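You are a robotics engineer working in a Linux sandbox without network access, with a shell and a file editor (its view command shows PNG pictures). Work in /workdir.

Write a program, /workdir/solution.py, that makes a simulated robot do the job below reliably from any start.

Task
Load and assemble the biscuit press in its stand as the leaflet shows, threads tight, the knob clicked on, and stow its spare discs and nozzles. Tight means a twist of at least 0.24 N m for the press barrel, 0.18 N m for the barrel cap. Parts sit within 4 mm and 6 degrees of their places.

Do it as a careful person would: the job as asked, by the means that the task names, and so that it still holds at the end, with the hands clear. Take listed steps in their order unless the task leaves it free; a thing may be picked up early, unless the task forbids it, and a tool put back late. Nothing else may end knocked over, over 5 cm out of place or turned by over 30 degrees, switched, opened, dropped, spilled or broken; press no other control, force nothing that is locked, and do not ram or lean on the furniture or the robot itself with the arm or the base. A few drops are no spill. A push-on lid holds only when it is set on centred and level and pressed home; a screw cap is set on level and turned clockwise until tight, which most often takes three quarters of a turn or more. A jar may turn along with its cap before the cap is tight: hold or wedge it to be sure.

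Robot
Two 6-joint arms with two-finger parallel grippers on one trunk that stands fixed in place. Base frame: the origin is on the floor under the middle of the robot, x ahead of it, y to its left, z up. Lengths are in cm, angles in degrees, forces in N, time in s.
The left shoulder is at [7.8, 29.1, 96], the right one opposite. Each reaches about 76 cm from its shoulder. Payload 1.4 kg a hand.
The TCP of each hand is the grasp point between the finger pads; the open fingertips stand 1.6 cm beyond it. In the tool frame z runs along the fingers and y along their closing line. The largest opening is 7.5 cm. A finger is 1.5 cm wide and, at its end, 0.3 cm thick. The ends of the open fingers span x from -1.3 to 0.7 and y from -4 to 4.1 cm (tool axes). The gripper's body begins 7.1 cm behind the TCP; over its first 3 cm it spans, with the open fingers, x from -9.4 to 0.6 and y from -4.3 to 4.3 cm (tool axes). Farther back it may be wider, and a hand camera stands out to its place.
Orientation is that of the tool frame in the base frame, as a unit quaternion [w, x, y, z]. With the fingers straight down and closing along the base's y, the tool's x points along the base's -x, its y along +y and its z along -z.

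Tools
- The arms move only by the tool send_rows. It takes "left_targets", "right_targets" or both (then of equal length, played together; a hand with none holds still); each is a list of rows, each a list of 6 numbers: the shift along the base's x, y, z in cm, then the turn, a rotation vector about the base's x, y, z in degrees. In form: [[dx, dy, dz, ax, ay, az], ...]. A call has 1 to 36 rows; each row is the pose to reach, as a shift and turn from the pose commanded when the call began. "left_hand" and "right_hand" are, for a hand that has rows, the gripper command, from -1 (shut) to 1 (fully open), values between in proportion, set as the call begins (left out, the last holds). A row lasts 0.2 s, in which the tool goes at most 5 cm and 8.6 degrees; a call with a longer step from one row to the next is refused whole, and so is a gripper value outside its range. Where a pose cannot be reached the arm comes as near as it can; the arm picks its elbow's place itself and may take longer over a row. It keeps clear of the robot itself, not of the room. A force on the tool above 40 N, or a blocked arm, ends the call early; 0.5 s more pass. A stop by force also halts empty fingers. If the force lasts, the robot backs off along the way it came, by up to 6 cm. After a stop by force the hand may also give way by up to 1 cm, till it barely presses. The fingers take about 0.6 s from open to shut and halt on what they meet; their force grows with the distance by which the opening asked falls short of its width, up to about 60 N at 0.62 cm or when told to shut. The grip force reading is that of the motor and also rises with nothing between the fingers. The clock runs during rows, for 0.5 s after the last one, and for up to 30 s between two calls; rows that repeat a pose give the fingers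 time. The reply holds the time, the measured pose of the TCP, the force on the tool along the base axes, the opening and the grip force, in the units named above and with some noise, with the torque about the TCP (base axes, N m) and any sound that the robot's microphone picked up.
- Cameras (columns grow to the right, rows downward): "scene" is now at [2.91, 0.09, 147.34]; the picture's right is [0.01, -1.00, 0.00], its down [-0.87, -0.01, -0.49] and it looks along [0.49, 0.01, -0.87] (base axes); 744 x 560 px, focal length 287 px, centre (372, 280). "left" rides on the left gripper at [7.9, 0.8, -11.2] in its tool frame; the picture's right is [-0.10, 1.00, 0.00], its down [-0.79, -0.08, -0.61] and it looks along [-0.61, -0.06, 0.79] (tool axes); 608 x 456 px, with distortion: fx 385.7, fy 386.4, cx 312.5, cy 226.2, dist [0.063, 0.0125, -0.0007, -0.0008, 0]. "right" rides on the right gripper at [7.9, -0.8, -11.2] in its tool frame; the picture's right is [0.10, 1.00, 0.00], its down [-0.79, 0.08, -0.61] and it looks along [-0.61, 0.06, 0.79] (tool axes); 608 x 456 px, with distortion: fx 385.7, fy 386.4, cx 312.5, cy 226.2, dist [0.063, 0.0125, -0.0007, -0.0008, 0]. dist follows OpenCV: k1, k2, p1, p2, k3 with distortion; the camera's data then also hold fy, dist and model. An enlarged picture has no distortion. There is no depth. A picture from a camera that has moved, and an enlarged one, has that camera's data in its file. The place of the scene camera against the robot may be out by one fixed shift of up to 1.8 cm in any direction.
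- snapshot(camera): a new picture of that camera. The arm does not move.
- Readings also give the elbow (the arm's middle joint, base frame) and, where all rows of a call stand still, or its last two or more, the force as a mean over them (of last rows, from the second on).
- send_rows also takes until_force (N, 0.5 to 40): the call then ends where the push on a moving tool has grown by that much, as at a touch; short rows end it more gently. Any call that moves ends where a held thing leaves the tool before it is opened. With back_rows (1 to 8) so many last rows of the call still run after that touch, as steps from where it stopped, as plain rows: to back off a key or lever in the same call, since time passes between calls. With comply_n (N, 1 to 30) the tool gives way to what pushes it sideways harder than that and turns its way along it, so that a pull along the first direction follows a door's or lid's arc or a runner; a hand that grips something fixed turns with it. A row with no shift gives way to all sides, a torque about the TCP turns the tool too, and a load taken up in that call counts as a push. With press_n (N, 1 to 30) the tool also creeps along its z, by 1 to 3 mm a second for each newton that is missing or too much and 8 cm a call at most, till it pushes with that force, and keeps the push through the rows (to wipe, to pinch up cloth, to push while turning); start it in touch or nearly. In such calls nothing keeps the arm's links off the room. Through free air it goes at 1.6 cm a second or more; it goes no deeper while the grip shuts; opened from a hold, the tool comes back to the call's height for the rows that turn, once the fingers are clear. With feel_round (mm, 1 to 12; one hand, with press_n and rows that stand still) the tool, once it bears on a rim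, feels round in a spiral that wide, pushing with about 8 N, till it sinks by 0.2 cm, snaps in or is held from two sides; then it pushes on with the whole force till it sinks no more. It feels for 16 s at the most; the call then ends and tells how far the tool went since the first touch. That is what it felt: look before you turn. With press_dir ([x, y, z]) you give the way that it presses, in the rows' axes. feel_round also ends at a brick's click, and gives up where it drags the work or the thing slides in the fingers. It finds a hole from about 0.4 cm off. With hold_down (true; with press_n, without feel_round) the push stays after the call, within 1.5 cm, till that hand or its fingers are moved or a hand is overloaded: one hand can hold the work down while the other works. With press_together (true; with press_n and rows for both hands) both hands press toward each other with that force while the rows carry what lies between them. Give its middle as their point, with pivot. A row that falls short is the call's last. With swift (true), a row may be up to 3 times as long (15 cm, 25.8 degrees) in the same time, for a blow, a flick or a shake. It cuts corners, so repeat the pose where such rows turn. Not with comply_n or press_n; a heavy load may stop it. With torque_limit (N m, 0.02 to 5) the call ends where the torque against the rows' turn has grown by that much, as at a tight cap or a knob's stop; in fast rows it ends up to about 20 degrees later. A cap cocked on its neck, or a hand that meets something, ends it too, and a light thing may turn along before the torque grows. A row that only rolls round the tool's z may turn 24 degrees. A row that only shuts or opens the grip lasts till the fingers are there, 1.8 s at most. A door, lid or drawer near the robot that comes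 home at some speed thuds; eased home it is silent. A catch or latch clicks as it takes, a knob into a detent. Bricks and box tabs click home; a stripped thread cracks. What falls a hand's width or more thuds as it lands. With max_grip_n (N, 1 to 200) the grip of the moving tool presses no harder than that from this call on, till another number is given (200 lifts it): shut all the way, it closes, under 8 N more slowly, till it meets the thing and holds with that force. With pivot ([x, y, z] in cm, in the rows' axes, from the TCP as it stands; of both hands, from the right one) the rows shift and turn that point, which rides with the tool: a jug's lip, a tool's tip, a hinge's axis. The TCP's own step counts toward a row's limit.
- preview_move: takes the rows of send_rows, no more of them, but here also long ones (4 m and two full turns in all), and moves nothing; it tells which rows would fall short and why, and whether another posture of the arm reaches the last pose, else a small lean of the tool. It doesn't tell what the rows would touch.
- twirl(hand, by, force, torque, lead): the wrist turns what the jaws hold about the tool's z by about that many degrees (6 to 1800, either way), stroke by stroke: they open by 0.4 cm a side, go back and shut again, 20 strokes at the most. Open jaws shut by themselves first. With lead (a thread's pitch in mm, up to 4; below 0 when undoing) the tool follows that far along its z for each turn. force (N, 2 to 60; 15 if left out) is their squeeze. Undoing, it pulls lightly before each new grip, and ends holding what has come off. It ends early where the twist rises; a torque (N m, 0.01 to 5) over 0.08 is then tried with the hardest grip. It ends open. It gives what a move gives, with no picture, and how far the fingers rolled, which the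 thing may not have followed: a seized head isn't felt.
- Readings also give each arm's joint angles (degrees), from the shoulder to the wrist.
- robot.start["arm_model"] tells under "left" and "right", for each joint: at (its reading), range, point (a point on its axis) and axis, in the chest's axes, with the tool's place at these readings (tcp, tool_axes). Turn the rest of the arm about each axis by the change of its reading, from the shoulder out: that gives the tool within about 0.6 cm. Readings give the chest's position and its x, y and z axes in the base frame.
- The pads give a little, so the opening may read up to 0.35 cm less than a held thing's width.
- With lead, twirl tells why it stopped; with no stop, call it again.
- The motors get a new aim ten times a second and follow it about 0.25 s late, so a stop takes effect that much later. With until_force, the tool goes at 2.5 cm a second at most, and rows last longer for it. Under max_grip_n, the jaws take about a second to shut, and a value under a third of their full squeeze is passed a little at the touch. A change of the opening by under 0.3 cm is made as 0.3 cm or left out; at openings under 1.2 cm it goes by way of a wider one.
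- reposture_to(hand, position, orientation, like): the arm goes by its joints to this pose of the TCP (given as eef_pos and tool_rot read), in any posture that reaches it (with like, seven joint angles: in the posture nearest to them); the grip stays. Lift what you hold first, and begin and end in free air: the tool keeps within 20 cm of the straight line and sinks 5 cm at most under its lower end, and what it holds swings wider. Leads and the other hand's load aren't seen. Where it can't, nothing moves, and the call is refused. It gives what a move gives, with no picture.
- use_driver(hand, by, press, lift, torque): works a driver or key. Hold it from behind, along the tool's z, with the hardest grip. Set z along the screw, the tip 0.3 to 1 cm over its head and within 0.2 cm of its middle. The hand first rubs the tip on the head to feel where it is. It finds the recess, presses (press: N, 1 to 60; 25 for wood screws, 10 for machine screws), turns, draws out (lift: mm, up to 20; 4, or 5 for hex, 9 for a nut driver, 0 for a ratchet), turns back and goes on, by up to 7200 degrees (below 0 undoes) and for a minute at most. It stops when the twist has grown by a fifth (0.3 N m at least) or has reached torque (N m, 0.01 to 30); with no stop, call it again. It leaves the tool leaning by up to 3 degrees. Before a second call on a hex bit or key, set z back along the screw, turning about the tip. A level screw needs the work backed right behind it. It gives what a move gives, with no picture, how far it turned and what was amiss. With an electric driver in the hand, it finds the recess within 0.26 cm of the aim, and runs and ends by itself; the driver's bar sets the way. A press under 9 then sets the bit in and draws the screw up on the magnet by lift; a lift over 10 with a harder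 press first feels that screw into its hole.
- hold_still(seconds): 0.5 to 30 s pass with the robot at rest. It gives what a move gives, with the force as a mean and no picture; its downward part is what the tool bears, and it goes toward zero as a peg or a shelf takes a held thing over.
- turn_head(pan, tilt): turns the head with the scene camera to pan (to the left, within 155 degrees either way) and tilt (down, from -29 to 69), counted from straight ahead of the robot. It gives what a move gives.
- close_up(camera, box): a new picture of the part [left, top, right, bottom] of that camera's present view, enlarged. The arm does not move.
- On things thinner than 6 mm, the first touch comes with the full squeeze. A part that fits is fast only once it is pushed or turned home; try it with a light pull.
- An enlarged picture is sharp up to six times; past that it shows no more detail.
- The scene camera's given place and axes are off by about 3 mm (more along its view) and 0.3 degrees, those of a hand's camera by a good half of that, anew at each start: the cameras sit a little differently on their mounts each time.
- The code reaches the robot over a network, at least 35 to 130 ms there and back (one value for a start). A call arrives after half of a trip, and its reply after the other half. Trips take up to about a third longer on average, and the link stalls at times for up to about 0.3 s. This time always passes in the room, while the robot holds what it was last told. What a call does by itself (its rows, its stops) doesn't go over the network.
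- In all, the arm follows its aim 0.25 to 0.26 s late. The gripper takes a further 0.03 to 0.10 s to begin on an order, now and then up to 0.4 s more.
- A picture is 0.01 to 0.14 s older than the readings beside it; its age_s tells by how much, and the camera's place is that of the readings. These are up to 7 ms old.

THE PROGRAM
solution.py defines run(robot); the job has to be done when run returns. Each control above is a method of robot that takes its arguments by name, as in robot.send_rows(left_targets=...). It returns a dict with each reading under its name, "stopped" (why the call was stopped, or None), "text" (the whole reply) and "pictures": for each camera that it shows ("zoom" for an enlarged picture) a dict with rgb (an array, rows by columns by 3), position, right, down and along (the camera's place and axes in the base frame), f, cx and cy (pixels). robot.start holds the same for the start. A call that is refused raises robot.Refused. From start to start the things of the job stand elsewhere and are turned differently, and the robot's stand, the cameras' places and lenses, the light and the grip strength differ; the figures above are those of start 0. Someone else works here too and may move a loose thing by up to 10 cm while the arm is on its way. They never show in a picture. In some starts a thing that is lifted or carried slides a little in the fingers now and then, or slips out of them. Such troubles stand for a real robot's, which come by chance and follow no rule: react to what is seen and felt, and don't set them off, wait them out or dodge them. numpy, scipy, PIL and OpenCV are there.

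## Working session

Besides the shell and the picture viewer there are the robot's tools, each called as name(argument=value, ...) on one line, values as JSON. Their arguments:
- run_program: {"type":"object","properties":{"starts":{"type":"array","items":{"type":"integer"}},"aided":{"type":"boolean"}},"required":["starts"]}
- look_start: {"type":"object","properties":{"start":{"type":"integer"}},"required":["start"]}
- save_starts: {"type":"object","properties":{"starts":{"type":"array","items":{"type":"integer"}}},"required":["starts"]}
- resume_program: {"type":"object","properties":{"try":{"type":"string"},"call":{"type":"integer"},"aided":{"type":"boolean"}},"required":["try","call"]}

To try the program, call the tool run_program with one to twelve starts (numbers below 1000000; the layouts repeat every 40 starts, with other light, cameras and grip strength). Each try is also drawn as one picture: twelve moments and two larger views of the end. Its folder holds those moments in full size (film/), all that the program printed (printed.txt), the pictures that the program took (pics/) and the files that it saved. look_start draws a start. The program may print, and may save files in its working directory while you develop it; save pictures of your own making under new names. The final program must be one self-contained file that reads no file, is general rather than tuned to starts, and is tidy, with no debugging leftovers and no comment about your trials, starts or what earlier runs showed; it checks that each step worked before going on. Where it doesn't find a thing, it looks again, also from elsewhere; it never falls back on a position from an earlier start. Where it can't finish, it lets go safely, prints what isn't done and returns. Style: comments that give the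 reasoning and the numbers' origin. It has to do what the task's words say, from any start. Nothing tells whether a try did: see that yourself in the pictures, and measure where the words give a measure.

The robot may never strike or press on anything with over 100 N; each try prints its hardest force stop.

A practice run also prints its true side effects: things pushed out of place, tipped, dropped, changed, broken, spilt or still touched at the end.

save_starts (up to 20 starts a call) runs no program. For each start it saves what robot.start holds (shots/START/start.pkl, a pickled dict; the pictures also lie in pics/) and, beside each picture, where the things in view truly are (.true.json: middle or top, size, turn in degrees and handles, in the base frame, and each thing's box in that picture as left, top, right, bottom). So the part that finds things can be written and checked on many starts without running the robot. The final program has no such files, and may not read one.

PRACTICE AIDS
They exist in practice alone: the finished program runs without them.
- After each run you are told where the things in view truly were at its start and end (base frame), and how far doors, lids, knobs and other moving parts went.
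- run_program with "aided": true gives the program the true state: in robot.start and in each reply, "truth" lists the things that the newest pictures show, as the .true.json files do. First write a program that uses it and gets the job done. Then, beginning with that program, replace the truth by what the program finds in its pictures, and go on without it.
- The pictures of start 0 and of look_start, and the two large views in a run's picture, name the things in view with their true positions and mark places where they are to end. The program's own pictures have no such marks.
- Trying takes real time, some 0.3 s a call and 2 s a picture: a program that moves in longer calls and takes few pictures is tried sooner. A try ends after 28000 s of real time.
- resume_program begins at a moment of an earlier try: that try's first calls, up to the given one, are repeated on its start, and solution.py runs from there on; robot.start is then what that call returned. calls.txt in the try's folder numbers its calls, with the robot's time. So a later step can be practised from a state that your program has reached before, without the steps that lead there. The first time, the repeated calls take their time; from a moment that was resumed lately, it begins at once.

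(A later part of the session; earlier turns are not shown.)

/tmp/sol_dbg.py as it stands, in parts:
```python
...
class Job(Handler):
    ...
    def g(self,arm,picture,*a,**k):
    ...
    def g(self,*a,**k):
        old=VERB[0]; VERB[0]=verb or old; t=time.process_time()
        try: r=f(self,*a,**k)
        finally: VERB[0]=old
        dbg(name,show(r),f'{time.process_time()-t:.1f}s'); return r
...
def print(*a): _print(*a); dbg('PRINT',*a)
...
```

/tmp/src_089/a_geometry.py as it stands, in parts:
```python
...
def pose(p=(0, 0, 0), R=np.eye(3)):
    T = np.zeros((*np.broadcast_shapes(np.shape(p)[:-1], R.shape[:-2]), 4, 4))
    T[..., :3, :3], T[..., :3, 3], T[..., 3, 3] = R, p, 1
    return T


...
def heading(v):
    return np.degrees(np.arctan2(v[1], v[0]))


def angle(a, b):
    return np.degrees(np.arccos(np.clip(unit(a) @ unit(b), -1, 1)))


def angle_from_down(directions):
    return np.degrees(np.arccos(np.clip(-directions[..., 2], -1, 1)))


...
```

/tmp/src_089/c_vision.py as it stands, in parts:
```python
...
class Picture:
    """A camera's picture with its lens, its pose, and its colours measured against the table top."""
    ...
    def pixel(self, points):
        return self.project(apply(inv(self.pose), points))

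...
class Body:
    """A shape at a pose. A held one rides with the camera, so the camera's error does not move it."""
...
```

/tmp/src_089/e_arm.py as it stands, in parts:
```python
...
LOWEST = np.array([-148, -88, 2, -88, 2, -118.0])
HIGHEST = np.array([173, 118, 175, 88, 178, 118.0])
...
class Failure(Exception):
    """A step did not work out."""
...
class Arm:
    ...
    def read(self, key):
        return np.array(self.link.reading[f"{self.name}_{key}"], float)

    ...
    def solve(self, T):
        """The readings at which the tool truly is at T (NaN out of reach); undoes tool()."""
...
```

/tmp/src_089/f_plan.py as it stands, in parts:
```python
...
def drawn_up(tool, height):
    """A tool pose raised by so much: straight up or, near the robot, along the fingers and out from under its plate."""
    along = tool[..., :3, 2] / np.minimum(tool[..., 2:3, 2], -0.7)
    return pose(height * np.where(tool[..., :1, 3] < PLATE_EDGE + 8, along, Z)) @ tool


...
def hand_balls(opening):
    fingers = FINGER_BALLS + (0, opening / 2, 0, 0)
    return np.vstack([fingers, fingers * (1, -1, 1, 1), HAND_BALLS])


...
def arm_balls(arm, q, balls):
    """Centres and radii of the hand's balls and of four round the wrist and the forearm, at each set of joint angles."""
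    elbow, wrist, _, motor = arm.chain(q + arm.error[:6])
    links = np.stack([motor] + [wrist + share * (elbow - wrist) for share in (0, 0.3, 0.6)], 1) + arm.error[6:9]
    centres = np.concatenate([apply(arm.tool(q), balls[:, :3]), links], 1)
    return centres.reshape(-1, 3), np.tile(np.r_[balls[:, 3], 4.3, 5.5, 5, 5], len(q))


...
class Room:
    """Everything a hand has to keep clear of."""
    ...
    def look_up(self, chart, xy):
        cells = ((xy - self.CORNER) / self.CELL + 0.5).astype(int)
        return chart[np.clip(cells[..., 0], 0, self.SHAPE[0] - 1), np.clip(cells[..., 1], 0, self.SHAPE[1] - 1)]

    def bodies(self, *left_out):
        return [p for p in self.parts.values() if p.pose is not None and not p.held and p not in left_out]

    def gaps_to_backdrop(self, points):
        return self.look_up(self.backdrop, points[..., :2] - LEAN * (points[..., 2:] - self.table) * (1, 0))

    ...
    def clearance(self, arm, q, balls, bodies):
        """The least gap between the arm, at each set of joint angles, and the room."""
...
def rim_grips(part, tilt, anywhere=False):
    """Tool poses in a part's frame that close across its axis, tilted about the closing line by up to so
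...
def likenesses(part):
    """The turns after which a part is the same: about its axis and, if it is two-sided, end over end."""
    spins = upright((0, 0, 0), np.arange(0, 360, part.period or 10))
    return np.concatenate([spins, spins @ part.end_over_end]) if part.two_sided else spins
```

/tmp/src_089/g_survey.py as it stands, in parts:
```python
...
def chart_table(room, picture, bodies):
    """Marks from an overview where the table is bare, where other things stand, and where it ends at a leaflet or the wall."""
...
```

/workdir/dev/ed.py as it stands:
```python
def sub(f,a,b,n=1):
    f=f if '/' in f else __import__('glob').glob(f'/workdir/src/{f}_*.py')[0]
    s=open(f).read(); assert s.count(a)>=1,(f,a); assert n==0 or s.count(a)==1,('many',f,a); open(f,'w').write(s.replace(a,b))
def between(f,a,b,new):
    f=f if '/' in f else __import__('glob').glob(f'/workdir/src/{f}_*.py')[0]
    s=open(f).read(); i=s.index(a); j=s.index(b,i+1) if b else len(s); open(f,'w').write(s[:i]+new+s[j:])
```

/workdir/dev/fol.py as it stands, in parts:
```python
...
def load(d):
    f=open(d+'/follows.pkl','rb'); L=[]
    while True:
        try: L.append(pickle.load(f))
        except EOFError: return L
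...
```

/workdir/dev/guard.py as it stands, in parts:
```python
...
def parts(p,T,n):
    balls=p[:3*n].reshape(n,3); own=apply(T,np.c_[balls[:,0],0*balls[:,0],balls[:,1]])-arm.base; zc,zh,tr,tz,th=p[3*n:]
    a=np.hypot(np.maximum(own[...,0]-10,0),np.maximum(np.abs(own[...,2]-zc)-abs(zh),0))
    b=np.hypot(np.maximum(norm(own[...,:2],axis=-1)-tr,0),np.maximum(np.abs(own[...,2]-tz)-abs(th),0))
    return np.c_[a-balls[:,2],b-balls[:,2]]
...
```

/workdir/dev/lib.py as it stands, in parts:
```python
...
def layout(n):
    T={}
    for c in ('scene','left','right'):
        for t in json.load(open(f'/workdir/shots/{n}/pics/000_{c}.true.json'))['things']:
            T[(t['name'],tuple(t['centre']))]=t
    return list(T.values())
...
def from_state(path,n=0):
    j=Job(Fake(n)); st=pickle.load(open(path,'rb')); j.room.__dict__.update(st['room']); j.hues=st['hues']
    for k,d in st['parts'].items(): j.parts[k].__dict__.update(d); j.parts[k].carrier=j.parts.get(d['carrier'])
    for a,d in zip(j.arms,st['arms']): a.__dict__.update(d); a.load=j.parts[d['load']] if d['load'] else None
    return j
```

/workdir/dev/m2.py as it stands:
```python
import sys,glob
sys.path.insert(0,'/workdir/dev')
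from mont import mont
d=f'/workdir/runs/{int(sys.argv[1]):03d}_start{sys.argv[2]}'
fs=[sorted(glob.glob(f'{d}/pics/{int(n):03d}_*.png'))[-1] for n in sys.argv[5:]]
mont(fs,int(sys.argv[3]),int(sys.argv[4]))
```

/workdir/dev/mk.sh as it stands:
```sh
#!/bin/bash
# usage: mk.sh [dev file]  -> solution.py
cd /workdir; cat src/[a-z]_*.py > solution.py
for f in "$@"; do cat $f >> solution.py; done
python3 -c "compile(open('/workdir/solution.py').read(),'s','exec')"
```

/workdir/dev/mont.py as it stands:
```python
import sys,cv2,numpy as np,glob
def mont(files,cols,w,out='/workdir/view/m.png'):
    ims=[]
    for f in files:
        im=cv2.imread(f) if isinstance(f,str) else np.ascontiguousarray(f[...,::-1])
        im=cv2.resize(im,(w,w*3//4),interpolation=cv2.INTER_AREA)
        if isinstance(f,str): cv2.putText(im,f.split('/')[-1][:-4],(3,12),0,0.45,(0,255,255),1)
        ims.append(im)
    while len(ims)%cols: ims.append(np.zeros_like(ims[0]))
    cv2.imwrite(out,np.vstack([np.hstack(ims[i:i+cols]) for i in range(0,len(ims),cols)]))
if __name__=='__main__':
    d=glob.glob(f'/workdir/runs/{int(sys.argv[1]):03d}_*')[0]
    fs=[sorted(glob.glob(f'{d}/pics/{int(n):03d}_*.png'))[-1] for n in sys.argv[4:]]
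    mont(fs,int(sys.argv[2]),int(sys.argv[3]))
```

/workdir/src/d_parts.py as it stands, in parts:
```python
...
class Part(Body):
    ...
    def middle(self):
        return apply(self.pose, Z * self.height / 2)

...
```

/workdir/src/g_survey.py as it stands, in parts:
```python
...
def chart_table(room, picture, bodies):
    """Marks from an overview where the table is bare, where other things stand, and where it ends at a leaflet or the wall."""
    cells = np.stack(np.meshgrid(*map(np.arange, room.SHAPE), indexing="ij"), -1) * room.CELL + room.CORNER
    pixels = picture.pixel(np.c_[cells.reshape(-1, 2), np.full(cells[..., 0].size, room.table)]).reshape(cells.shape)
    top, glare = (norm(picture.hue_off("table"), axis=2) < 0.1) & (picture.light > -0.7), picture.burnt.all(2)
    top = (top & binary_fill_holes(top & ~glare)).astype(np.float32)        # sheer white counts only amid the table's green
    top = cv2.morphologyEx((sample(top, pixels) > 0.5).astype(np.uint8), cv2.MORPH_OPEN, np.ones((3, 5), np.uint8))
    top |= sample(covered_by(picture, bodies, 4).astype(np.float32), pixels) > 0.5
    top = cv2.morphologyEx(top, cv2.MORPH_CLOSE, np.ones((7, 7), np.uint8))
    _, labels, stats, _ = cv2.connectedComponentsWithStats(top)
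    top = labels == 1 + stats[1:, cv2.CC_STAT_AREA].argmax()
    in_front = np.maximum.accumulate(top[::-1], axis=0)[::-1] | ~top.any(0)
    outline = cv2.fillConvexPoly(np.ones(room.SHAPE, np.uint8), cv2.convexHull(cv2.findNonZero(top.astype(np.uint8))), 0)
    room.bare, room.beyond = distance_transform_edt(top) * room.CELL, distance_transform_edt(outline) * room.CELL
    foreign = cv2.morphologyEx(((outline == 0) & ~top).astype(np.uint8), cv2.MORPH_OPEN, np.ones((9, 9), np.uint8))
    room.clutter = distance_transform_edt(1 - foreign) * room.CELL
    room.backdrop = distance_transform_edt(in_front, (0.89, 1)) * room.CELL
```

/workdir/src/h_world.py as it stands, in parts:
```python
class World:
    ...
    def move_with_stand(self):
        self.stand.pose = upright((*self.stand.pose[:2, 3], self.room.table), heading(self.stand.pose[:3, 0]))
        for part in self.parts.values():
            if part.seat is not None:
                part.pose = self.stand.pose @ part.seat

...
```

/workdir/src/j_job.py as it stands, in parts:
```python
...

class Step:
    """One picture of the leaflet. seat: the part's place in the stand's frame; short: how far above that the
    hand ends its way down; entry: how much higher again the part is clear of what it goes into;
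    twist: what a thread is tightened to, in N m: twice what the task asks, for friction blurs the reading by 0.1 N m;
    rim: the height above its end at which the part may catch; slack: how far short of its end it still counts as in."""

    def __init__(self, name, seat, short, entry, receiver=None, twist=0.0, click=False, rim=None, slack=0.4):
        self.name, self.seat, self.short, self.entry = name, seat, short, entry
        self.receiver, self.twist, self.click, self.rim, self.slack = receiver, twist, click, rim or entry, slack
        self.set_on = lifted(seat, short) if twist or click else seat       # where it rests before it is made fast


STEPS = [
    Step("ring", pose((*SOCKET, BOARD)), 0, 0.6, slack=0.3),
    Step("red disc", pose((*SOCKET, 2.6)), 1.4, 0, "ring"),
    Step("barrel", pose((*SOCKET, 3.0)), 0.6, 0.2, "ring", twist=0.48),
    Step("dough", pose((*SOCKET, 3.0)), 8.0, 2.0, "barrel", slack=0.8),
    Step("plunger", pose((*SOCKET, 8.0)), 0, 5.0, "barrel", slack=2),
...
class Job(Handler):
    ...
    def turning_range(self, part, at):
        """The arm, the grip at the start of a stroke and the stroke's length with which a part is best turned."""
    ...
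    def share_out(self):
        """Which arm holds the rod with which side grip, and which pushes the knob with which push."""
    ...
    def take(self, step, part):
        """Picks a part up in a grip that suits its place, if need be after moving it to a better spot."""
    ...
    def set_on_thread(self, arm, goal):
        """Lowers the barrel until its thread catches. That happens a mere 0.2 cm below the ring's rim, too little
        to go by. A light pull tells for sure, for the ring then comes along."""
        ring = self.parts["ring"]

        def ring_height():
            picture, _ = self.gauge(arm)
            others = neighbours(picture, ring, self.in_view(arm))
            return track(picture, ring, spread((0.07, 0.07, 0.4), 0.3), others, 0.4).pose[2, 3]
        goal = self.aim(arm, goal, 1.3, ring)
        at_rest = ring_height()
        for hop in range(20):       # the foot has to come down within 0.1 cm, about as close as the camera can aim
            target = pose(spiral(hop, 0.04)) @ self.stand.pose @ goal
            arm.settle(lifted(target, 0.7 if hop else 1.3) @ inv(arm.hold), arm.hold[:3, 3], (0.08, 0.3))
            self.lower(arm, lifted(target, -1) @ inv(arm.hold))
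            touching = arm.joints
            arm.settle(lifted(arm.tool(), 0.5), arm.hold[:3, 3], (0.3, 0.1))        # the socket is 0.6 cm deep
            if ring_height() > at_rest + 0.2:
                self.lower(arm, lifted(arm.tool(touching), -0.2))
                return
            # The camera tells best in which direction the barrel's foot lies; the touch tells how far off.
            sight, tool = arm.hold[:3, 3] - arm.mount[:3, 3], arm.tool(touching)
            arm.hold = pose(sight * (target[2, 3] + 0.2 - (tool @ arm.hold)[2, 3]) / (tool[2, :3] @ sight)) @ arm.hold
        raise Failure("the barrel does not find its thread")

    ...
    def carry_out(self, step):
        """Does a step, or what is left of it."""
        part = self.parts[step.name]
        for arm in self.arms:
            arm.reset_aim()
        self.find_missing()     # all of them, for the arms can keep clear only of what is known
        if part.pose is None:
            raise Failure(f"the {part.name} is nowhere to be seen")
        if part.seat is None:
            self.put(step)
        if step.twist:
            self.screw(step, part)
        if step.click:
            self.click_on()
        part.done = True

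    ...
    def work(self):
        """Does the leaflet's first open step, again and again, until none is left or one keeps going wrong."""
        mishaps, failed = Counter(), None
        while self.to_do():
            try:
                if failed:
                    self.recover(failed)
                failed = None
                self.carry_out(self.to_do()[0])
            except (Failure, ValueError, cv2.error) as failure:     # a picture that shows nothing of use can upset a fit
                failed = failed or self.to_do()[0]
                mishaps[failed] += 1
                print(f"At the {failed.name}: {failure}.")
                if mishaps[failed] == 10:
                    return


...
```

```bash
cd /workdir; cat > /tmp/e3.py <<'E'
exec(open('/workdir/dev/ed.py').read())
sub('j','''class Step:
''','''class Lost(Failure):
    """A search all over the table has not found a part."""


class Step:
''')
sub('j','raise Failure(f"the {part.name} is nowhere to be seen")','raise Lost(f"the {part.name} is nowhere to be seen")')
sub('j','''                mishaps[failed] += 1
''','''                mishaps[failed] += 4 if isinstance(failure, Lost) else 1        # three such searches are enough
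''')
sub('j','if mishaps[failed] == 10:','if mishaps[failed] >= 10:')
E
python3 /tmp/e3.py && dev/mk.sh
cat > dev/plans3.py <<'E'
exec(open('/workdir/dev/lib.py').read())
import os,re
def latest(n):
    for d in sorted(glob.glob('/workdir/runs/0*_start*'),reverse=True):
        if int(d.split('start')[1])%40==n:
            st=sorted(glob.glob(d+'/state_*.pkl'),key=lambda f:int(f.split('_')[-1][:-4]))
            if st and int(st[0].split('_')[-1][:-4])<70: return st[0]
for n in map(int,sys.argv[1:]):
    f=latest(n)
    if not f: print(n,'none'); continue
    j=from_state(f,n); st=pickle.load(open(f,'rb')); out=[]
    j.room.clutter=np.full(Room.SHAPE,50.); chart_table(j.room,Picture(*st['overview']),j.room.bodies())
    for step in STEPS:
        p=j.parts[step.name]
        if p.pose is None: out.append('?'); continue
        got=[]
        def pick(part,g): got.append(f"{g.arm.name[0]}{g.cost:.0f}{'F' if g.width<.5 else 'R' if p.height<.5 else ''}({angle((part.pose@g.grip)[:3,2],-Z):.0f}"+(f",{angle((g.target@g.grip)[:3,2],-Z):.0f})" if p.height<.5 else ')')); part.carrier=None
        def set_down(arm,t): p.pose=t
        j.pick,j.set_down=pick,set_down
        try: j.take(step,p); out.append(step.name[:2]+':'+'+'.join(got))
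        except Failure as e: out.append(f'{step.name[:4]}:FAIL')
        p.seat=step.seat; j.move_with_stand()
        try:
            if step.twist: a,g,l=j.turning_range(p,p.pose); out.append(f'[{l:.0f}]')
            if step.click: j.share_out()
        except Failure as e: out.append('(FAIL)')
    print(n,f.split('/')[-2][:3],' '.join(out),flush=True)
E
(OMP_NUM_THREADS=1 timeout 500 python3 dev/plans3.py $(seq 0 19) > /tmp/p0.txt 2>&1 &  OMP_NUM_THREADS=1 timeout 500 python3 dev/plans3.py $(seq 20 39) > /tmp/p1.txt 2>&1; wait); cat /tmp/p0.txt /tmp/p1.txt
python3 dev/m2.py 89 237 4 360 030 034 042 355 371 384 399 412 429 436 450 456
```

```text
0 050 ri:l2(22) re:r2R(30,30) ba:l5(27)+l0(0) [180] do:l0(7) pl:l1(15) ca:l1(8) [180] kn:l1(15) bl:r2F(1,30) ye:r1F(0,30) fi:r1(7) se:r0(0)
1 085 ri:l1(8) re:r2R(21,23) ba:l5(34)+l1(15) [120] do:l1(22) pl:l2(30) ca:l2(23) [100] kn:l2(30) bl:r1F(2,30) ye:r1F(1,30) fi:r0(0) se:r0(0)
2 049 ri:l0(0) re:r2R(29,30) ba:l4(36)+l0(0) [180] do:l1(15) pl:l1(23) ca:l5(37) [160] kn:l1(15) bl:r1F(1,30) ye:r1R(23,23) fi:r1(7) se:l4(22)
3 049 ri:l1(7) re:r0R(0,0) ba:l13(32)+l0(0) [180] do:l0(7) pl:r0(7) ca:l1(7) [180] kn:l1(22) bl:l4F(50,20) ye:l5F(50,20) fi:r1(8) se:r0(0)
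4 049 ri:l0(0) re:r3R(28,30) ba:l5(3)+r4(38)+l0(0) [180] do:l0(0) pl:l1(15) ca:l1(8) [180] kn:l0(8) bl:r3F(0,40) ye:r1F(0,30) fi:r3(22) se:r1(0)
5 044 ri:l1(15) re:r0R(9,8) ba:l8(27)+l0(0) [180] do:l0(0) pl:l0(7) ca:l0(0) [180] kn:l1(15) bl:r1F(10,30) ye:r1F(0,20) fi:r0(0) se:r4(30)
6 085 ri:l0(0) re:l0R(1,0) ba:l7(26)+l0(0) [180] do:l0(8) pl:l1(15) ca:l1(8) [180] kn:l1(15) bl:r2F(0,40) ye:r1F(1,30) fi:r3(23) se:r1(7)
7 056 ri:l0(0) re:r2R(28,30) ba:l7(27)+l0(0) [180] do:l0(8) pl:l1(15) ca:l1(15) [170] kn:l1(15) bl:r1F(1,30) ye:r1F(0,20) fi:r1(7) se:r0(0)
8 049 ri:r1(7) re:r0R(0,0) ba:l4(34)+r0(0) [180] do:r0(0) pl:l4(37) ca:r4(30) [180] kn:r1(15) bl:r0R(1,0) ye:r0R(8,8) fi:l0(0) se:l1(8)
9 062 ri:l0(0) re:r0R(0,0) ba:l5(33)+l0(0) [180] do:l0(0) pl:l1(15) ca:l1(8) [180] kn:l0(7) bl:r0F(0,20) ye:r0F(0,20) fi:r1(8) se:r0(0)
10 068 ri:l0(0) ? ? do:l0(0) ? ca:l0(0) [180] ? ? ? fi:r0(0) se:r1(8)
11 062 ri:l1(8) re:r1R(15,15) ba:l5(32)+l0(0) [180] do:l0(0) pl:l0(8) ca:l0(0) [180] kn:l0(7) bl:r1F(0,30) ye:r1F(0,20) fi:r0(0) se:r2(15)
12 046 ri:l9(45)+r2(23) re:r1R(15,15) ba:l10(27)+r1(23) [110] do:r2(30) pl:l3(37) ca:l5(38) [100] kn:l3(38) bl:r1R(15,18) ye:r0F(0,20) fi:r1(7) se:r3(15)
13 062 ri:r0(0) re:r0R(1,0) ba:l6(25)+r0(0) [180] do:r0(0) pl:l2(30) ca:r3(22) [180] kn:r0(8) bl:r0F(1,20) ye:r0F(1,20) fi:r0(0) se:r0(0)
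14 062 ri:l0(0) re:l0R(1,0) ba:l7(26)+l0(0) [180] do:l0(8) pl:l1(15) ca:l1(15) [180] kn:l1(15) bl:r1F(10,20) ye:r1F(1,20) fi:r0(0) se:r0(0)
15 062 ri:l0(0) re:r1R(22,23) ba:r6(43)+l0(0) [180] do:l0(0) pl:l0(8) ca:l2(22) [180] kn:l0(8) bl:r1F(0,20) ye:r1F(1,20) fi:r0(0) se:r0(0)
16 067 ri:l0(7) re:r0R(0,0) ba:l6(12)+l4(38)+l0(0) [180] do:l0(0) pl:l0(8) ca:l0(0) [180] kn:l0(0) bl:r1F(2,30) ye:r1F(1,20) fi:r1(7) seco:FAIL
17 056 ri:l0(0) re:r1R(22,23) ba:l5(5)+l4(38)+l0(0) [180] do:l0(0) pl:l1(15) ca:l1(7) [180] kn:l0(8) bl:r1F(0,30) ye:r1F(0,30) fi:r3(23) se:r0(0)
18 067 ri:r0(0) re:r0R(1,0) ba:l7(26)+r0(0) [180] do:r0(7) pl:l2(30) ca:l4(30) [180] kn:l2(30) bl:r0F(1,20) ye:r0F(1,20) fi:r0(0) se:r0(0)
19 050 ? re:r0R(0,0) ba:r9(40)+r0(0) [180] ? pl:l0(7) ca:l1(8) [180] ? bl:r0F(1,20) ye:r0F(0,20) fi:r2(15) se:r2(22)
20 056 ri:l0(0) re:r2R(29,30) ba:l5(27)+l0(0) [180] do:l0(7) pl:l1(15) ca:l1(15) [180] kn:l1(15) bl:r1F(0,30) ye:r1F(0,30) fi:r1(7) se:r0(0)
21 none
22 056 ri:l3(30) re:r0R(0,0) ba:l5(12)+l5(39)+r0(8) [140] do:l1(15) pl:l1(23) ca:l2(15) [140] kn:l1(23) bl:r0F(0,20) ye:r0F(0,20) fi:r0(0) se:r0(0)
23 073 ri:l1(15) re:r1R(22,23) ba:l7(25)+l0(8) [130] do:l1(15) pl:l2(23) ca:l2(23) [140] kn:l1(22) bl:r1F(1,20) ye:r0F(1,20) fi:r1(7) se:r0(0)
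24 073 ri:l1(15) re:r1R(15,15) ba:l5(34)+l1(23) [100] do:l2(23) pl:l2(30) ca:l3(22) [120] kn:l2(30) bl:r1F(1,30) ye:r1F(0,20) fi:r0(0) se:r0(0)
25 073 ri:l0(0) re:r0R(2,0) ba:l4(3)+r4(38)+r0(0) [180] do:r0(0) pl:l1(15) ca:l1(8) [180] kn:l1(15) bl:r1F(20,20) ye:r0F(2,20) fi:r1(0) se:r0(0)
26 087 ri:l0(0) re:l2R(30,30) ba:l4(41)+l0(8) [140] do:l1(15) pl:l1(23) ca:l2(23) [120] kn:l1(22) bl:r1F(1,30) ye:r1F(1,30) fi:r1(7) se:r0(0)
27 085 ri:l1(15) re:r0R(1,0) ba:l6(25)+r0(0) [180] do:r1(15) pl:l2(30) ca:l3(23) [160] kn:r1(15) bl:r0F(1,20) ye:r0F(0,20) fi:r0(0) se:r0(0)
28 088 ri:r3(23) re:r0R(1,0) ba:r4(34)+r0(0) [180] do:r0(8) pl:r1(15) ca:l5(37) [180] kn:l3(37) bl:r0R(1,0) ye:r1R(16,15) fi:r0(0) se:l1(8)
29 087 ri:l0(0) re:r2R(22,23) ba:l5(32)+l0(0) [180] do:l0(0) pl:l0(8) ca:l0(0) [180] kn:l0(8) bl:r2R(23,25) ye:r0F(1,20) fi:r2(15) se:r0(0)
30 087 ri:l1(0) re:r0R(1,0) ba:r4(34)+r0(0) [180] do:r0(8) pl:l2(30) ca:l3(22) [180] kn:l2(30) bl:r1F(0,20) ye:r1F(0,20) fi:r0(0) se:r0(0)
31 050 ri:r1(8) re:r0R(0,0) ba:l5(33)+l0(0) [180] do:l0(0) pl:l1(15) ca:l0(0) [180] kn:l0(8) bl:r1F(1,20) ye:r1F(1,20) fi:r4(23) se:r1(7)
32 088 ri:l0(0) re:r0R(0,0) ba:l5(19)+l4(38)+l0(0) [180] do:l0(0) pl:l0(0) ca:l0(0) [180] kn:l0(15) bl:r0R(1,0) ye:r0R(2,10) fi:r0(0) se:r1(15)
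33 056 ri:l23(23) re:r0R(0,0) ba:l5(31)+l0(0) [180] do:l0(7) pl:l0(8) ca:l0(0) [180] kn:l1(23) bl:r1F(1,30) ye:r1F(1,20) fi:r0(0) se:l0(0)
34 088 ri:l0(0) re:r0R(1,0) ba:l5(12)+l4(38)+l0(0) [180] do:l0(7) pl:l1(15) ca:l1(15) [180] kn:l1(15) bl:r1F(0,30) ye:r1F(0,20) fi:r1(0) se:r0(0)
35 088 ri:l0(0) re:r0R(0,0) ba:l5(11)+l4(38)+l0(0) [180] do:l0(7) pl:l0(8) ca:l1(8) [180] kn:l0(8) bl:r1F(10,20) ye:r0F(2,20) fi:r0(0) se:r1(8)
36 none
37 none
38 056 ri:r2(23) re:r1R(21,23) ba:l6(35)+r2(23) [100] do:r2(30) pl:l3(37) ca:l5(37) [100] kn:l3(37) bl:r2R(23,25) ye:r0F(1,20) fi:r2(15) se:r1(8)
39 none
```

View /workdir/view/m.png

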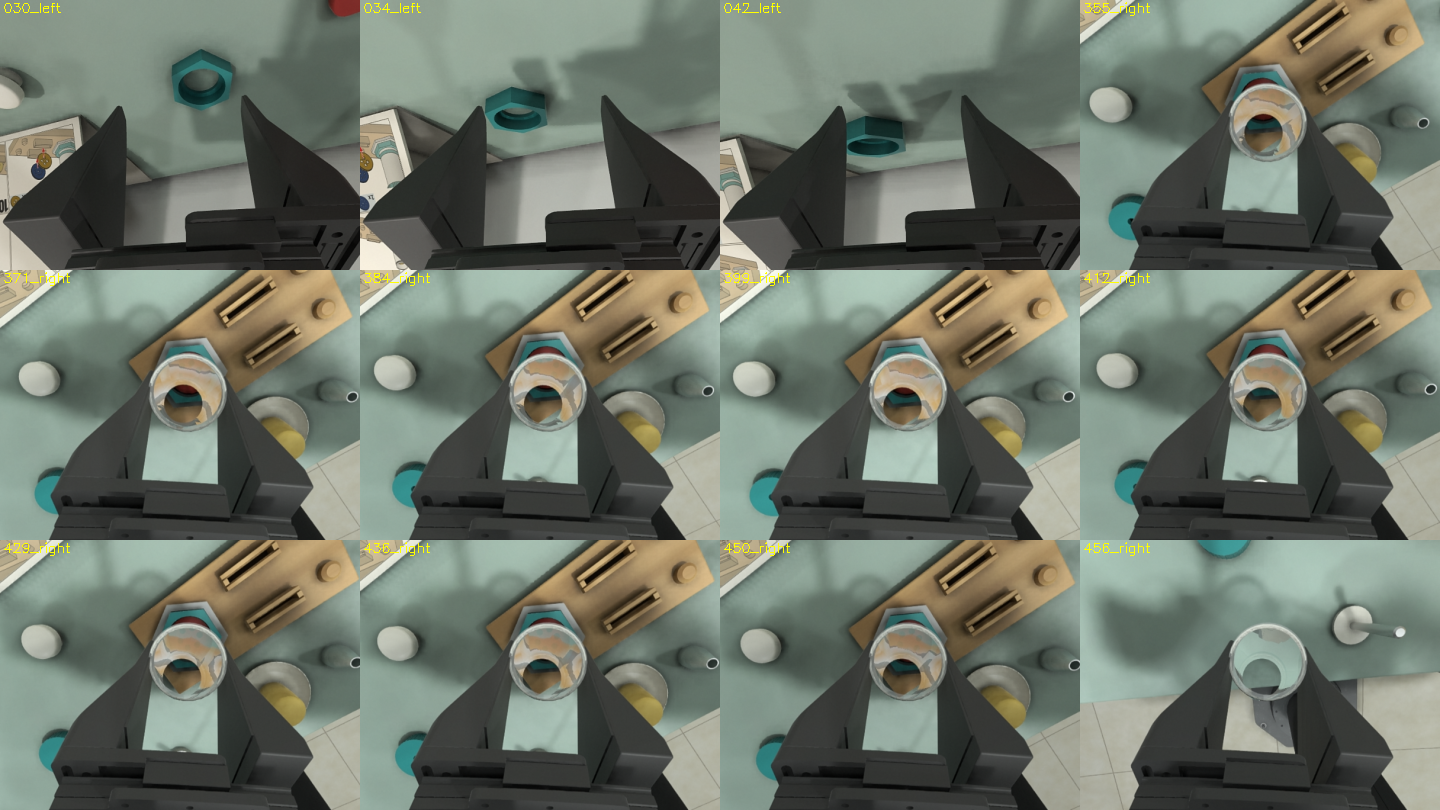

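```bash
cd /workdir; L=$(ls runs/089_start237/pics/*.png | awk -F/ '{print $NF}' | sort -n | awk -F_ '$1>140 && $1<300 {print $1}' | tr '\n' ' '); echo $L; python3 dev/m2.py 89 237 5 288 $L; cat > dev/t16.py <<'E'
exec(open('/workdir/dev/lib.py').read())
f=sorted(glob.glob('/workdir/runs/067_start56/state_*.pkl'),key=lambda f:int(f.split('_')[-1][:-4]))[0]
j=from_state(f,16); st=pickle.load(open(f,'rb')); r=j.room
r.clutter=np.full(Room.SHAPE,50.); chart_table(r,Picture(*st['overview']),r.bodies())
print({k:p.middle.round(1).tolist() for k,p in j.parts.items() if p.pose is not None})
print([(t['name'],t['centre']) for t in layout(16) if 'nozzle' in t['name']])
xy=j.parts['second nozzle'].middle[:2]; print('  backdrop',r.look_up(r.backdrop,xy),'clutter',r.look_up(r.clutter,xy),'bare',r.look_up(r.bare,xy))
E
python3 dev/t16.py; cat runs/067_start56/printed.txt | tail -5; grep -h "take\|DONE" runs/067_start56/dbg.txt | tail -6 | cut -c1-150
```

```text
146 149 157 160 163 169 178 181 189 201 212 216 227 233 236 242 251 262 268 279 287 295
{'stand': [40.2, 2.0, 75.6], 'drying block': [39.2, -18.3, 75.0], 'saucer': [25.5, 12.5, 74.2], 'ring': [28.9, 23.1, 74.5], 'cap': [40.8, 23.6, 74.4], 'barrel': [25.0, 37.1, 75.9], 'dough': [25.5, 12.5, 76.5], 'plunger': [24.8, -10.0, 78.3], 'knob': [34.9, 39.0, 75.1], 'red disc': [38.7, -14.5, 76.0], 'blue disc': [37.2, -22.0, 77.0], 'yellow disc': [41.6, -21.4, 77.0], 'first nozzle': [27.1, -30.9, 75.6], 'second nozzle': [58.2, -27.1, 75.6]}
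[('piping nozzle', [26.4, -31.2, 74.9]), ('piping nozzle', [57.5, -27.4, 74.9])]
  backdrop 2.8341180285937284 clutter 2.9154759474226504 bare 2.9154759474226504
At the ring: the ring is not where it was.
The press is assembled.
[543] take ('right', np.float64(0.9), 'tilt', np.float64(30.0)) 0.4s
[559] DONE yellow disc t=1176 n disc[39.6, 7.4, 75.8]y-75t0 n disc[37.2, -0.9, 77.4]y-93t87 n disc[41.8, -0.9, 77.4]y-91t91
[572] take ('right', np.float64(1.4), 'tilt', np.float64(15.0)) 0.6s
[591] DONE first nozzle t=1228 nozzle[41.9, -6.8, 77.1]y-164t0 nozzle[57.5, -27.4, 74.9]y76t0
[611] take ('right', np.float64(8.8), 'tilt', np.float64(45.0)) 1.2s
[629] DONE second nozzle t=1294 nozzle[41.9, -6.8, 77.1]y-164t0 nozzle[37.0, -6.6, 77.1]y137t0
```

View /workdir/view/m.png

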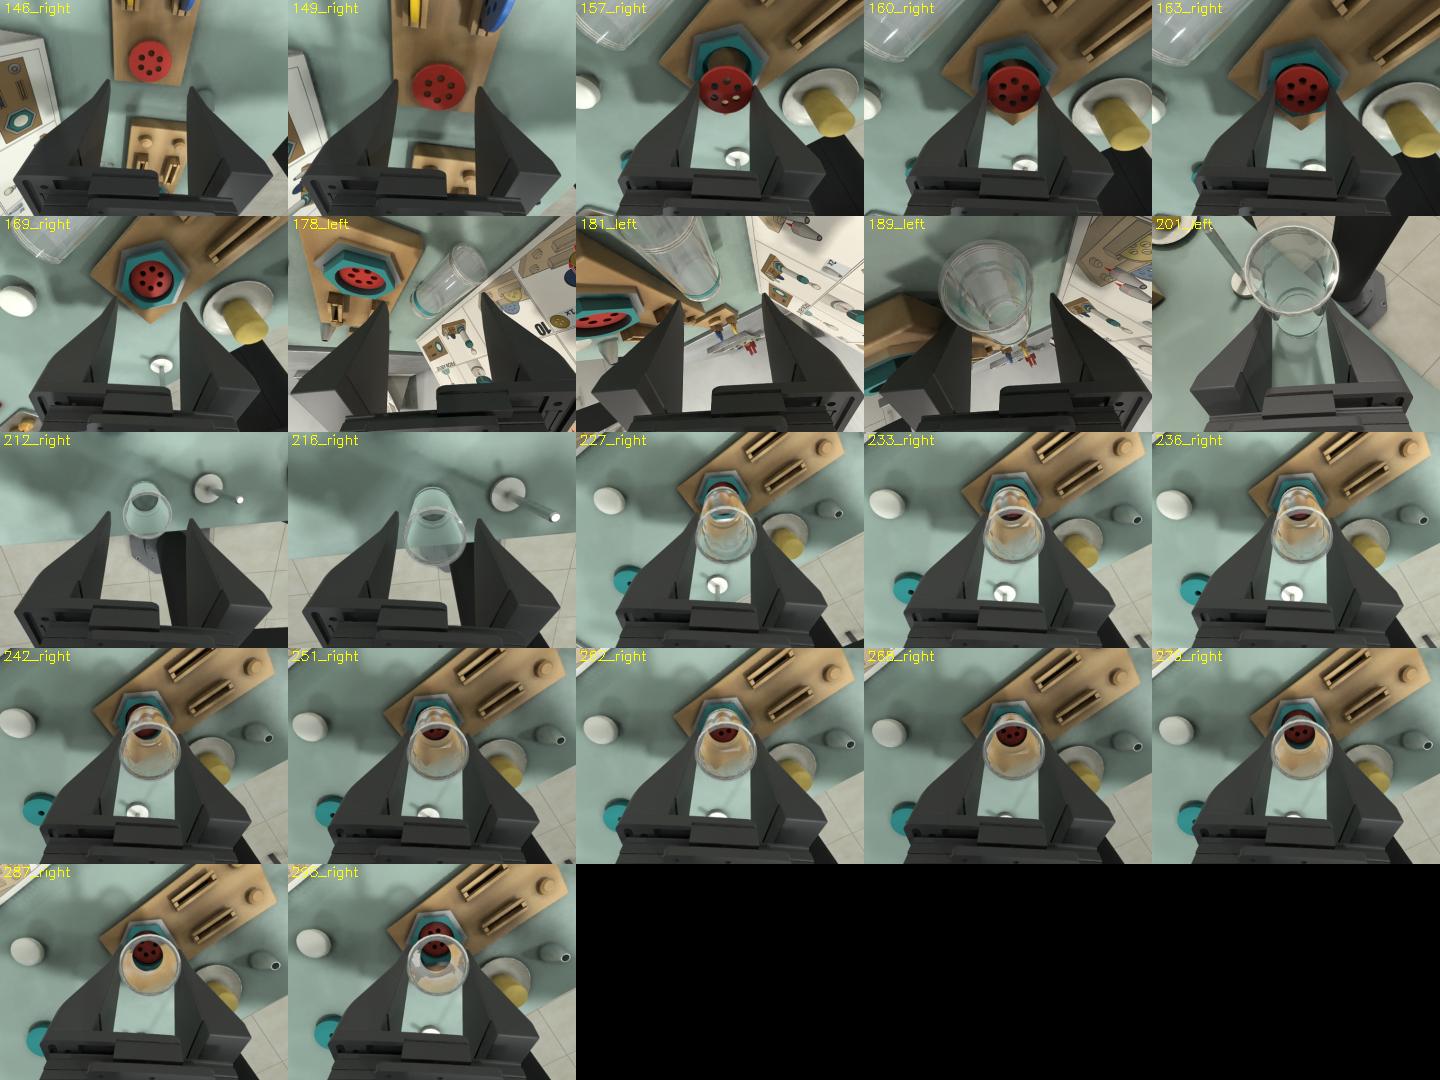

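```bash
cd /workdir; cat >> dev/t16.py <<'E'
im=np.ascontiguousarray(st['overview'][0]['rgb']); pic=Picture(*st['overview'])
cells=np.stack(np.meshgrid(*map(np.arange,r.SHAPE),indexing='ij'),-1)*r.CELL+r.CORNER
im=cv2.resize(im,None,fx=3,fy=3)
for m,c in (((r.backdrop>0)&(r.backdrop<0.6),(255,0,0)),((r.clutter>0)&(r.clutter<0.6),(0,0,255))):
    for p in pic.pixel(np.c_[cells[m],np.full(m.sum(),r.table)]): cv2.circle(im,tuple((p*3+1).astype(int).tolist()),1,c,-1)
cv2.imwrite('/workdir/view/m.png',im[200:1100,700:2000,::-1])
for s in STEPS[:-1]: j.parts[s.name].seat=s.seat
j.move_with_stand()
p=j.parts['second nozzle']; grips,costs,w=rim_grips(p,172.5,True); src=p.pose@likenesses(p); arm=j.arms[1]
T=(src[:,None]@grips).reshape(-1,4,4); T=T[angle_from_down(T[:,:3,2])<70]
for op in (4.5,3.5):
  for up in (0,1.5,5):
    q=arm.solve(drawn_up(T,up)); slack=np.nan_to_num(np.minimum(q-LOWEST,HIGHEST-q),nan=-1.); slack[:,2]-=22; ok=slack.min(1)>3
    b=hand_balls(op); c,rad=arm_balls(arm,q[ok],b); gb=(r.gaps_to_backdrop(c)-rad).reshape(ok.sum(),-1); gt=(c[:,2]-r.table-rad).reshape(ok.sum(),-1)
    g=r.clearance(arm,q[ok],b,r.bodies(p)+[Body(p.solids,p.pose)])
    k=np.argsort(-g)[:4]
    print(op,up,ok.sum(),[(round(angle_from_down(T[ok][i,:3,2])),round(heading(T[ok][i,:3,2])),round(g[i],2),round(gb[i].min(),2),int(gb[i].argmin()),round(gt[i].min(),2),int(gt[i].argmin())) for i in k])
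E
python3 dev/t16.py | tail -6
```

```text
4.5 0 688 [(45, 30, np.float64(0.0), np.float64(0.0), 40, np.float64(0.3), 0), (45, 30, np.float64(0.0), np.float64(0.0), 40, np.float64(0.15), 0), (45, 30, np.float64(-0.16), np.float64(-0.16), 14, np.float64(-0.05), 0), (53, 40, np.float64(-0.41), np.float64(-0.17), 48, np.float64(-0.41), 45)]
4.5 1.5 690 [(53, 30, np.float64(0.65), np.float64(0.65), 5, np.float64(0.76), 45), (53, 20, np.float64(0.5), np.float64(0.5), 40, np.float64(1.08), 45), (53, 30, np.float64(0.43), np.float64(0.43), 36, np.float64(0.95), 45), (53, 30, np.float64(0.43), np.float64(0.43), 36, np.float64(1.09), 45)]
4.5 5 653 [(60, 30, np.float64(0.84), np.float64(0.84), 0, np.float64(2.2), 45), (60, 20, np.float64(0.84), np.float64(0.84), 0, np.float64(2.49), 45), (53, 30, np.float64(0.84), np.float64(0.84), 0, np.float64(4.26), 45), (60, 30, np.float64(0.84), np.float64(0.84), 0, np.float64(2.36), 45)]
3.5 0 688 [(45, 30, np.float64(0.0), np.float64(0.0), 40, np.float64(0.3), 0), (45, 30, np.float64(0.0), np.float64(0.0), 40, np.float64(0.15), 0), (45, 30, np.float64(-0.05), np.float64(0.0), 40, np.float64(-0.05), 0), (53, 40, np.float64(-0.41), np.float64(-0.17), 48, np.float64(-0.41), 45)]
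3.5 1.5 690 [(53, 20, np.float64(0.5), np.float64(0.5), 40, np.float64(1.08), 45), (53, 20, np.float64(0.5), np.float64(0.5), 40, np.float64(0.94), 45), (53, 30, np.float64(0.49), np.float64(0.84), 1, np.float64(0.76), 45), (53, 30, np.float64(0.43), np.float64(0.43), 36, np.float64(0.95), 45)]
3.5 5 653 [(60, 20, np.float64(1.25), np.float64(1.25), 3, np.float64(2.49), 45), (53, 30, np.float64(1.05), np.float64(1.05), 41, np.float64(4.59), 45), (53, 30, np.float64(1.05), np.float64(1.05), 41, np.float64(4.45), 45), (60, 30, np.float64(1.05), np.float64(1.05), 41, np.float64(2.36), 45)]
```

View /workdir/view/m.png

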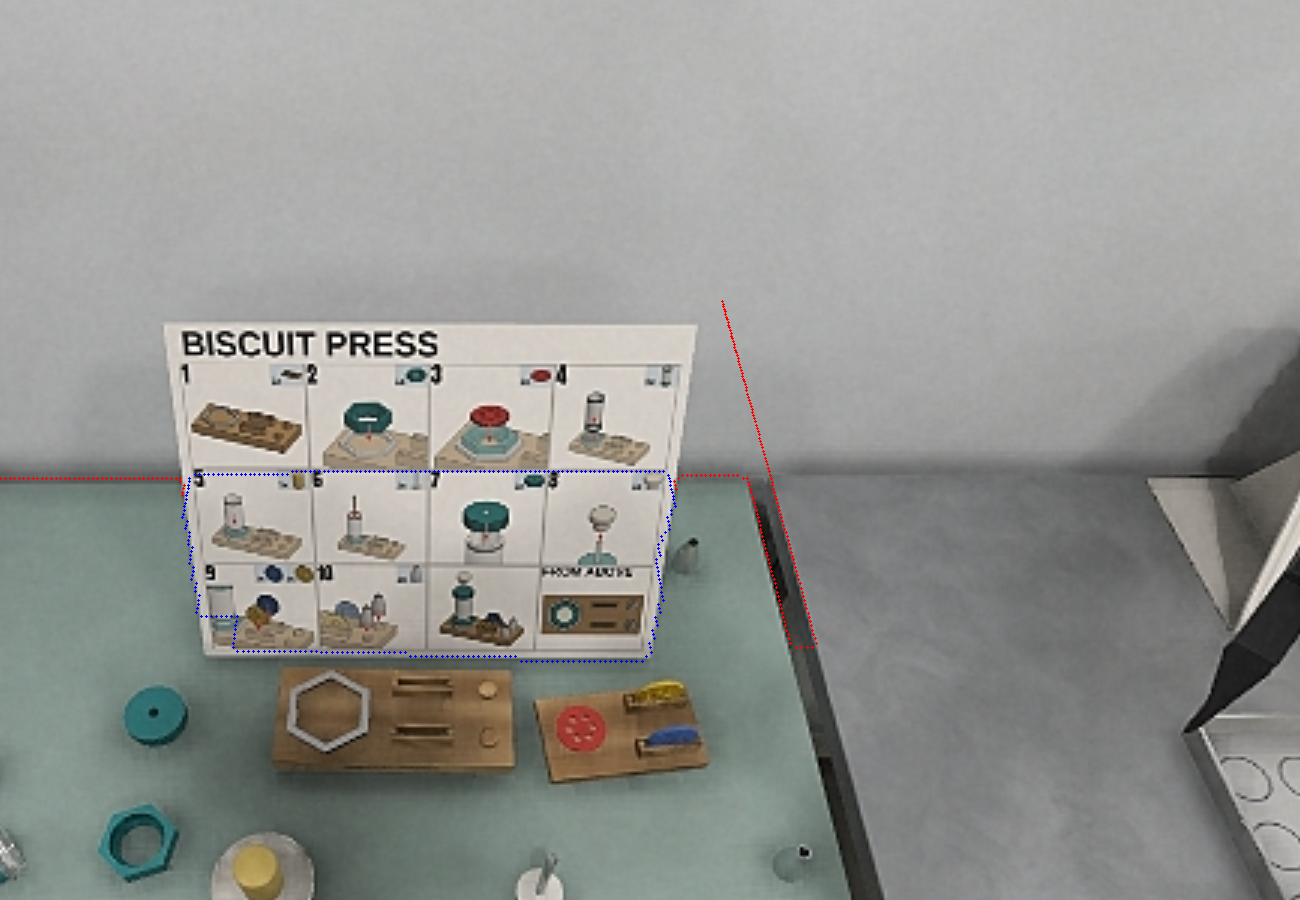

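```bash
cd /workdir; cat > /tmp/e4.py <<'E'
exec(open('/workdir/dev/ed.py').read())
sub('g','''    in_front = np.maximum.accumulate(top[::-1], axis=0)[::-1] | ~top.any(0)
''','''    behind = ~np.maximum.accumulate(top[::-1], axis=0)[::-1] & top.any(0)
    # Beside a table that stands a little askew, this takes in a thin strip of free air.
    behind = cv2.morphologyEx(behind.astype(np.uint8), cv2.MORPH_OPEN, np.ones((1, 21), np.uint8))
''')
sub('g','distance_transform_edt(in_front, (0.89, 1))','distance_transform_edt(1 - behind, (0.89, 1))')
sub('j','''        at_rest = ring_height()
        for hop in range(20):       # the foot has to come down within 0.1 cm, about as close as the camera can aim
''','''        at_rest, axis = ring_height(), arm.hold[:3, 2]
        for hop in range(20):       # the foot has to come down within 0.1 cm, about as close as the camera can aim
            if angle(arm.hold[:3, 2], axis) > 8:
                raise Failure("the barrel has tipped in the fingers")
''')
E
python3 /tmp/e4.py && dev/mk.sh; python3 dev/t16.py | tail -6 | sed 's/np.float64//g' | cut -c1-200; (OMP_NUM_THREADS=1 python3 dev/plans3.py 16 2 4 6 20 > /tmp/p0.txt &  OMP_NUM_THREADS=1 python3 dev/plans3.py 17 25 33 31 12 > /tmp/p1.txt; wait); cat /tmp/p0.txt /tmp/p1.txt; grep -h "sight_load barrel" runs/08[5-8]_*/dbg.txt | awk '{print $(NF-2),$(NF-1),$NF}' | tr -d '[]' | awk '{a=sqrt($1*$1+$2*$2); if (a>2) printf "%.1f ", a} END{print NR}'
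```

```text
4.5 0 688 [(30, 80, (0.45), (0.71), 45, (0.45), 16), (30, 70, (0.45), (0.71), 45, (0.45), 16), (30, 60, (0.45), (0.71), 45, (0.45), 16), (37, 80, (0.39), (1.84), 15, (0.39), 16)]
4.5 1.5 690 [(30, 60, (1.03), (1.03), 45, (1.95), 16), (30, 80, (1.03), (1.03), 45, (1.95), 16), (30, 70, (1.02), (1.03), 45, (1.95), 16), (37, 70, (1.02), (1.05), 40, (1.86), 0)]
4.5 5 653 [(37, 80, (1.88), (2.03), 15, (5.39), 16), (37, 70, (1.84), (2.03), 15, (5.39), 16), (45, 70, (1.84), (2.03), 1, (5.3), 0), (45, 80, (1.83), (2.49), 15, (4.68), 39)]
3.5 0 688 [(30, 80, (0.45), (0.71), 45, (0.45), 16), (30, 70, (0.45), (0.71), 45, (0.45), 16), (30, 60, (0.45), (0.71), 45, (0.45), 16), (37, 80, (0.39), (2.34), 0, (0.39), 16)]
3.5 1.5 690 [(30, 60, (0.66), (1.03), 45, (1.95), 16), (30, 70, (0.66), (1.03), 45, (1.95), 16), (30, 80, (0.66), (1.03), 45, (1.95), 16), (37, 70, (0.6), (1.84), 15, (1.89), 16)]
3.5 5 653 [(37, 80, (1.67), (2.38), 15, (5.39), 16), (37, 70, (1.63), (1.89), 15, (5.39), 16), (45, 80, (1.63), (2.38), 15, (4.68), 39), (38, 60, (1.61), (1.89), 15, (5.39), 16)]
16 067 ri:l0(7) re:r0R(0,0) ba:l6(12)+l4(38)+l0(0) [180] do:l0(0) pl:l0(8) ca:l0(0) [180] kn:l0(0) bl:r1F(2,30) ye:r1F(1,20) fi:r1(7) se:r4(30)
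2 049 ri:l0(0) re:r2R(29,30) ba:l4(36)+l0(0) [180] do:l1(15) pl:l1(23) ca:l5(37) [160] kn:l1(15) bl:r1F(1,30) ye:r1R(23,23) fi:r1(7) se:l4(22)
4 049 ri:l0(0) re:r3R(28,30) ba:l5(3)+r4(38)+l0(0) [180] do:l0(0) pl:l1(15) ca:l1(8) [180] kn:l0(8) bl:r3F(0,40) ye:r1F(0,30) fi:r3(22) se:r1(0)
6 085 ri:l0(0) re:l0R(1,0) ba:l7(26)+l0(0) [180] do:l0(8) pl:l1(15) ca:l1(8) [180] kn:l1(15) bl:r2F(0,40) ye:r1F(1,30) fi:r3(23) se:r1(7)
20 056 ri:l0(0) re:r2R(29,30) ba:l5(27)+l0(0) [180] do:l0(7) pl:l1(15) ca:l1(15) [180] kn:l1(15) bl:r1F(0,30) ye:r1F(0,30) fi:r1(7) se:r0(0)
17 056 ri:l0(0) re:r1R(22,23) ba:l5(5)+l4(38)+l0(0) [180] do:l0(0) pl:l1(15) ca:l1(7) [180] kn:l0(8) bl:r1F(0,30) ye:r1F(0,30) fi:r3(23) se:r0(0)
25 073 ri:l0(0) re:r0R(2,0) ba:l4(3)+r4(38)+r0(0) [180] do:r0(0) pl:l1(15) ca:l1(8) [180] kn:l1(15) bl:r1F(20,20) ye:r0F(2,20) fi:r1(0) se:r0(0)
33 056 ri:l23(23) re:r0R(0,0) ba:l5(31)+l0(0) [180] do:l0(7) pl:l0(8) ca:l0(0) [180] kn:l1(23) bl:r1F(1,30) ye:r1F(1,20) fi:r0(0) se:l0(0)
31 050 ri:r1(8) re:r0R(0,0) ba:l5(33)+l0(0) [180] do:l0(0) pl:l1(15) ca:l0(0) [180] kn:l0(8) bl:r1F(1,20) ye:r1F(1,20) fi:r4(23) se:r1(7)
12 046 ri:l9(45)+r2(23) re:r1R(15,15) ba:l10(27)+r1(23) [110] do:r2(30) pl:l3(37) ca:l5(38) [100] kn:l3(38) bl:r1R(15,18) ye:r0F(0,20) fi:r1(7) se:r3(15)
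2.3 5.0 2.0 5.2 66
```

```bash
cd /workdir; cp solution.py /tmp/solution_090.py; rm -rf /tmp/src_090; cp -r src /tmp/src_090; python3 -m pyflakes solution.py 2>&1 | head; awk 'length>130' solution.py | wc -l; diff /tmp/solution_089.py solution.py | grep -c '^[<>]'
```

```text
python3.13: No module named pyflakes
0
85
```

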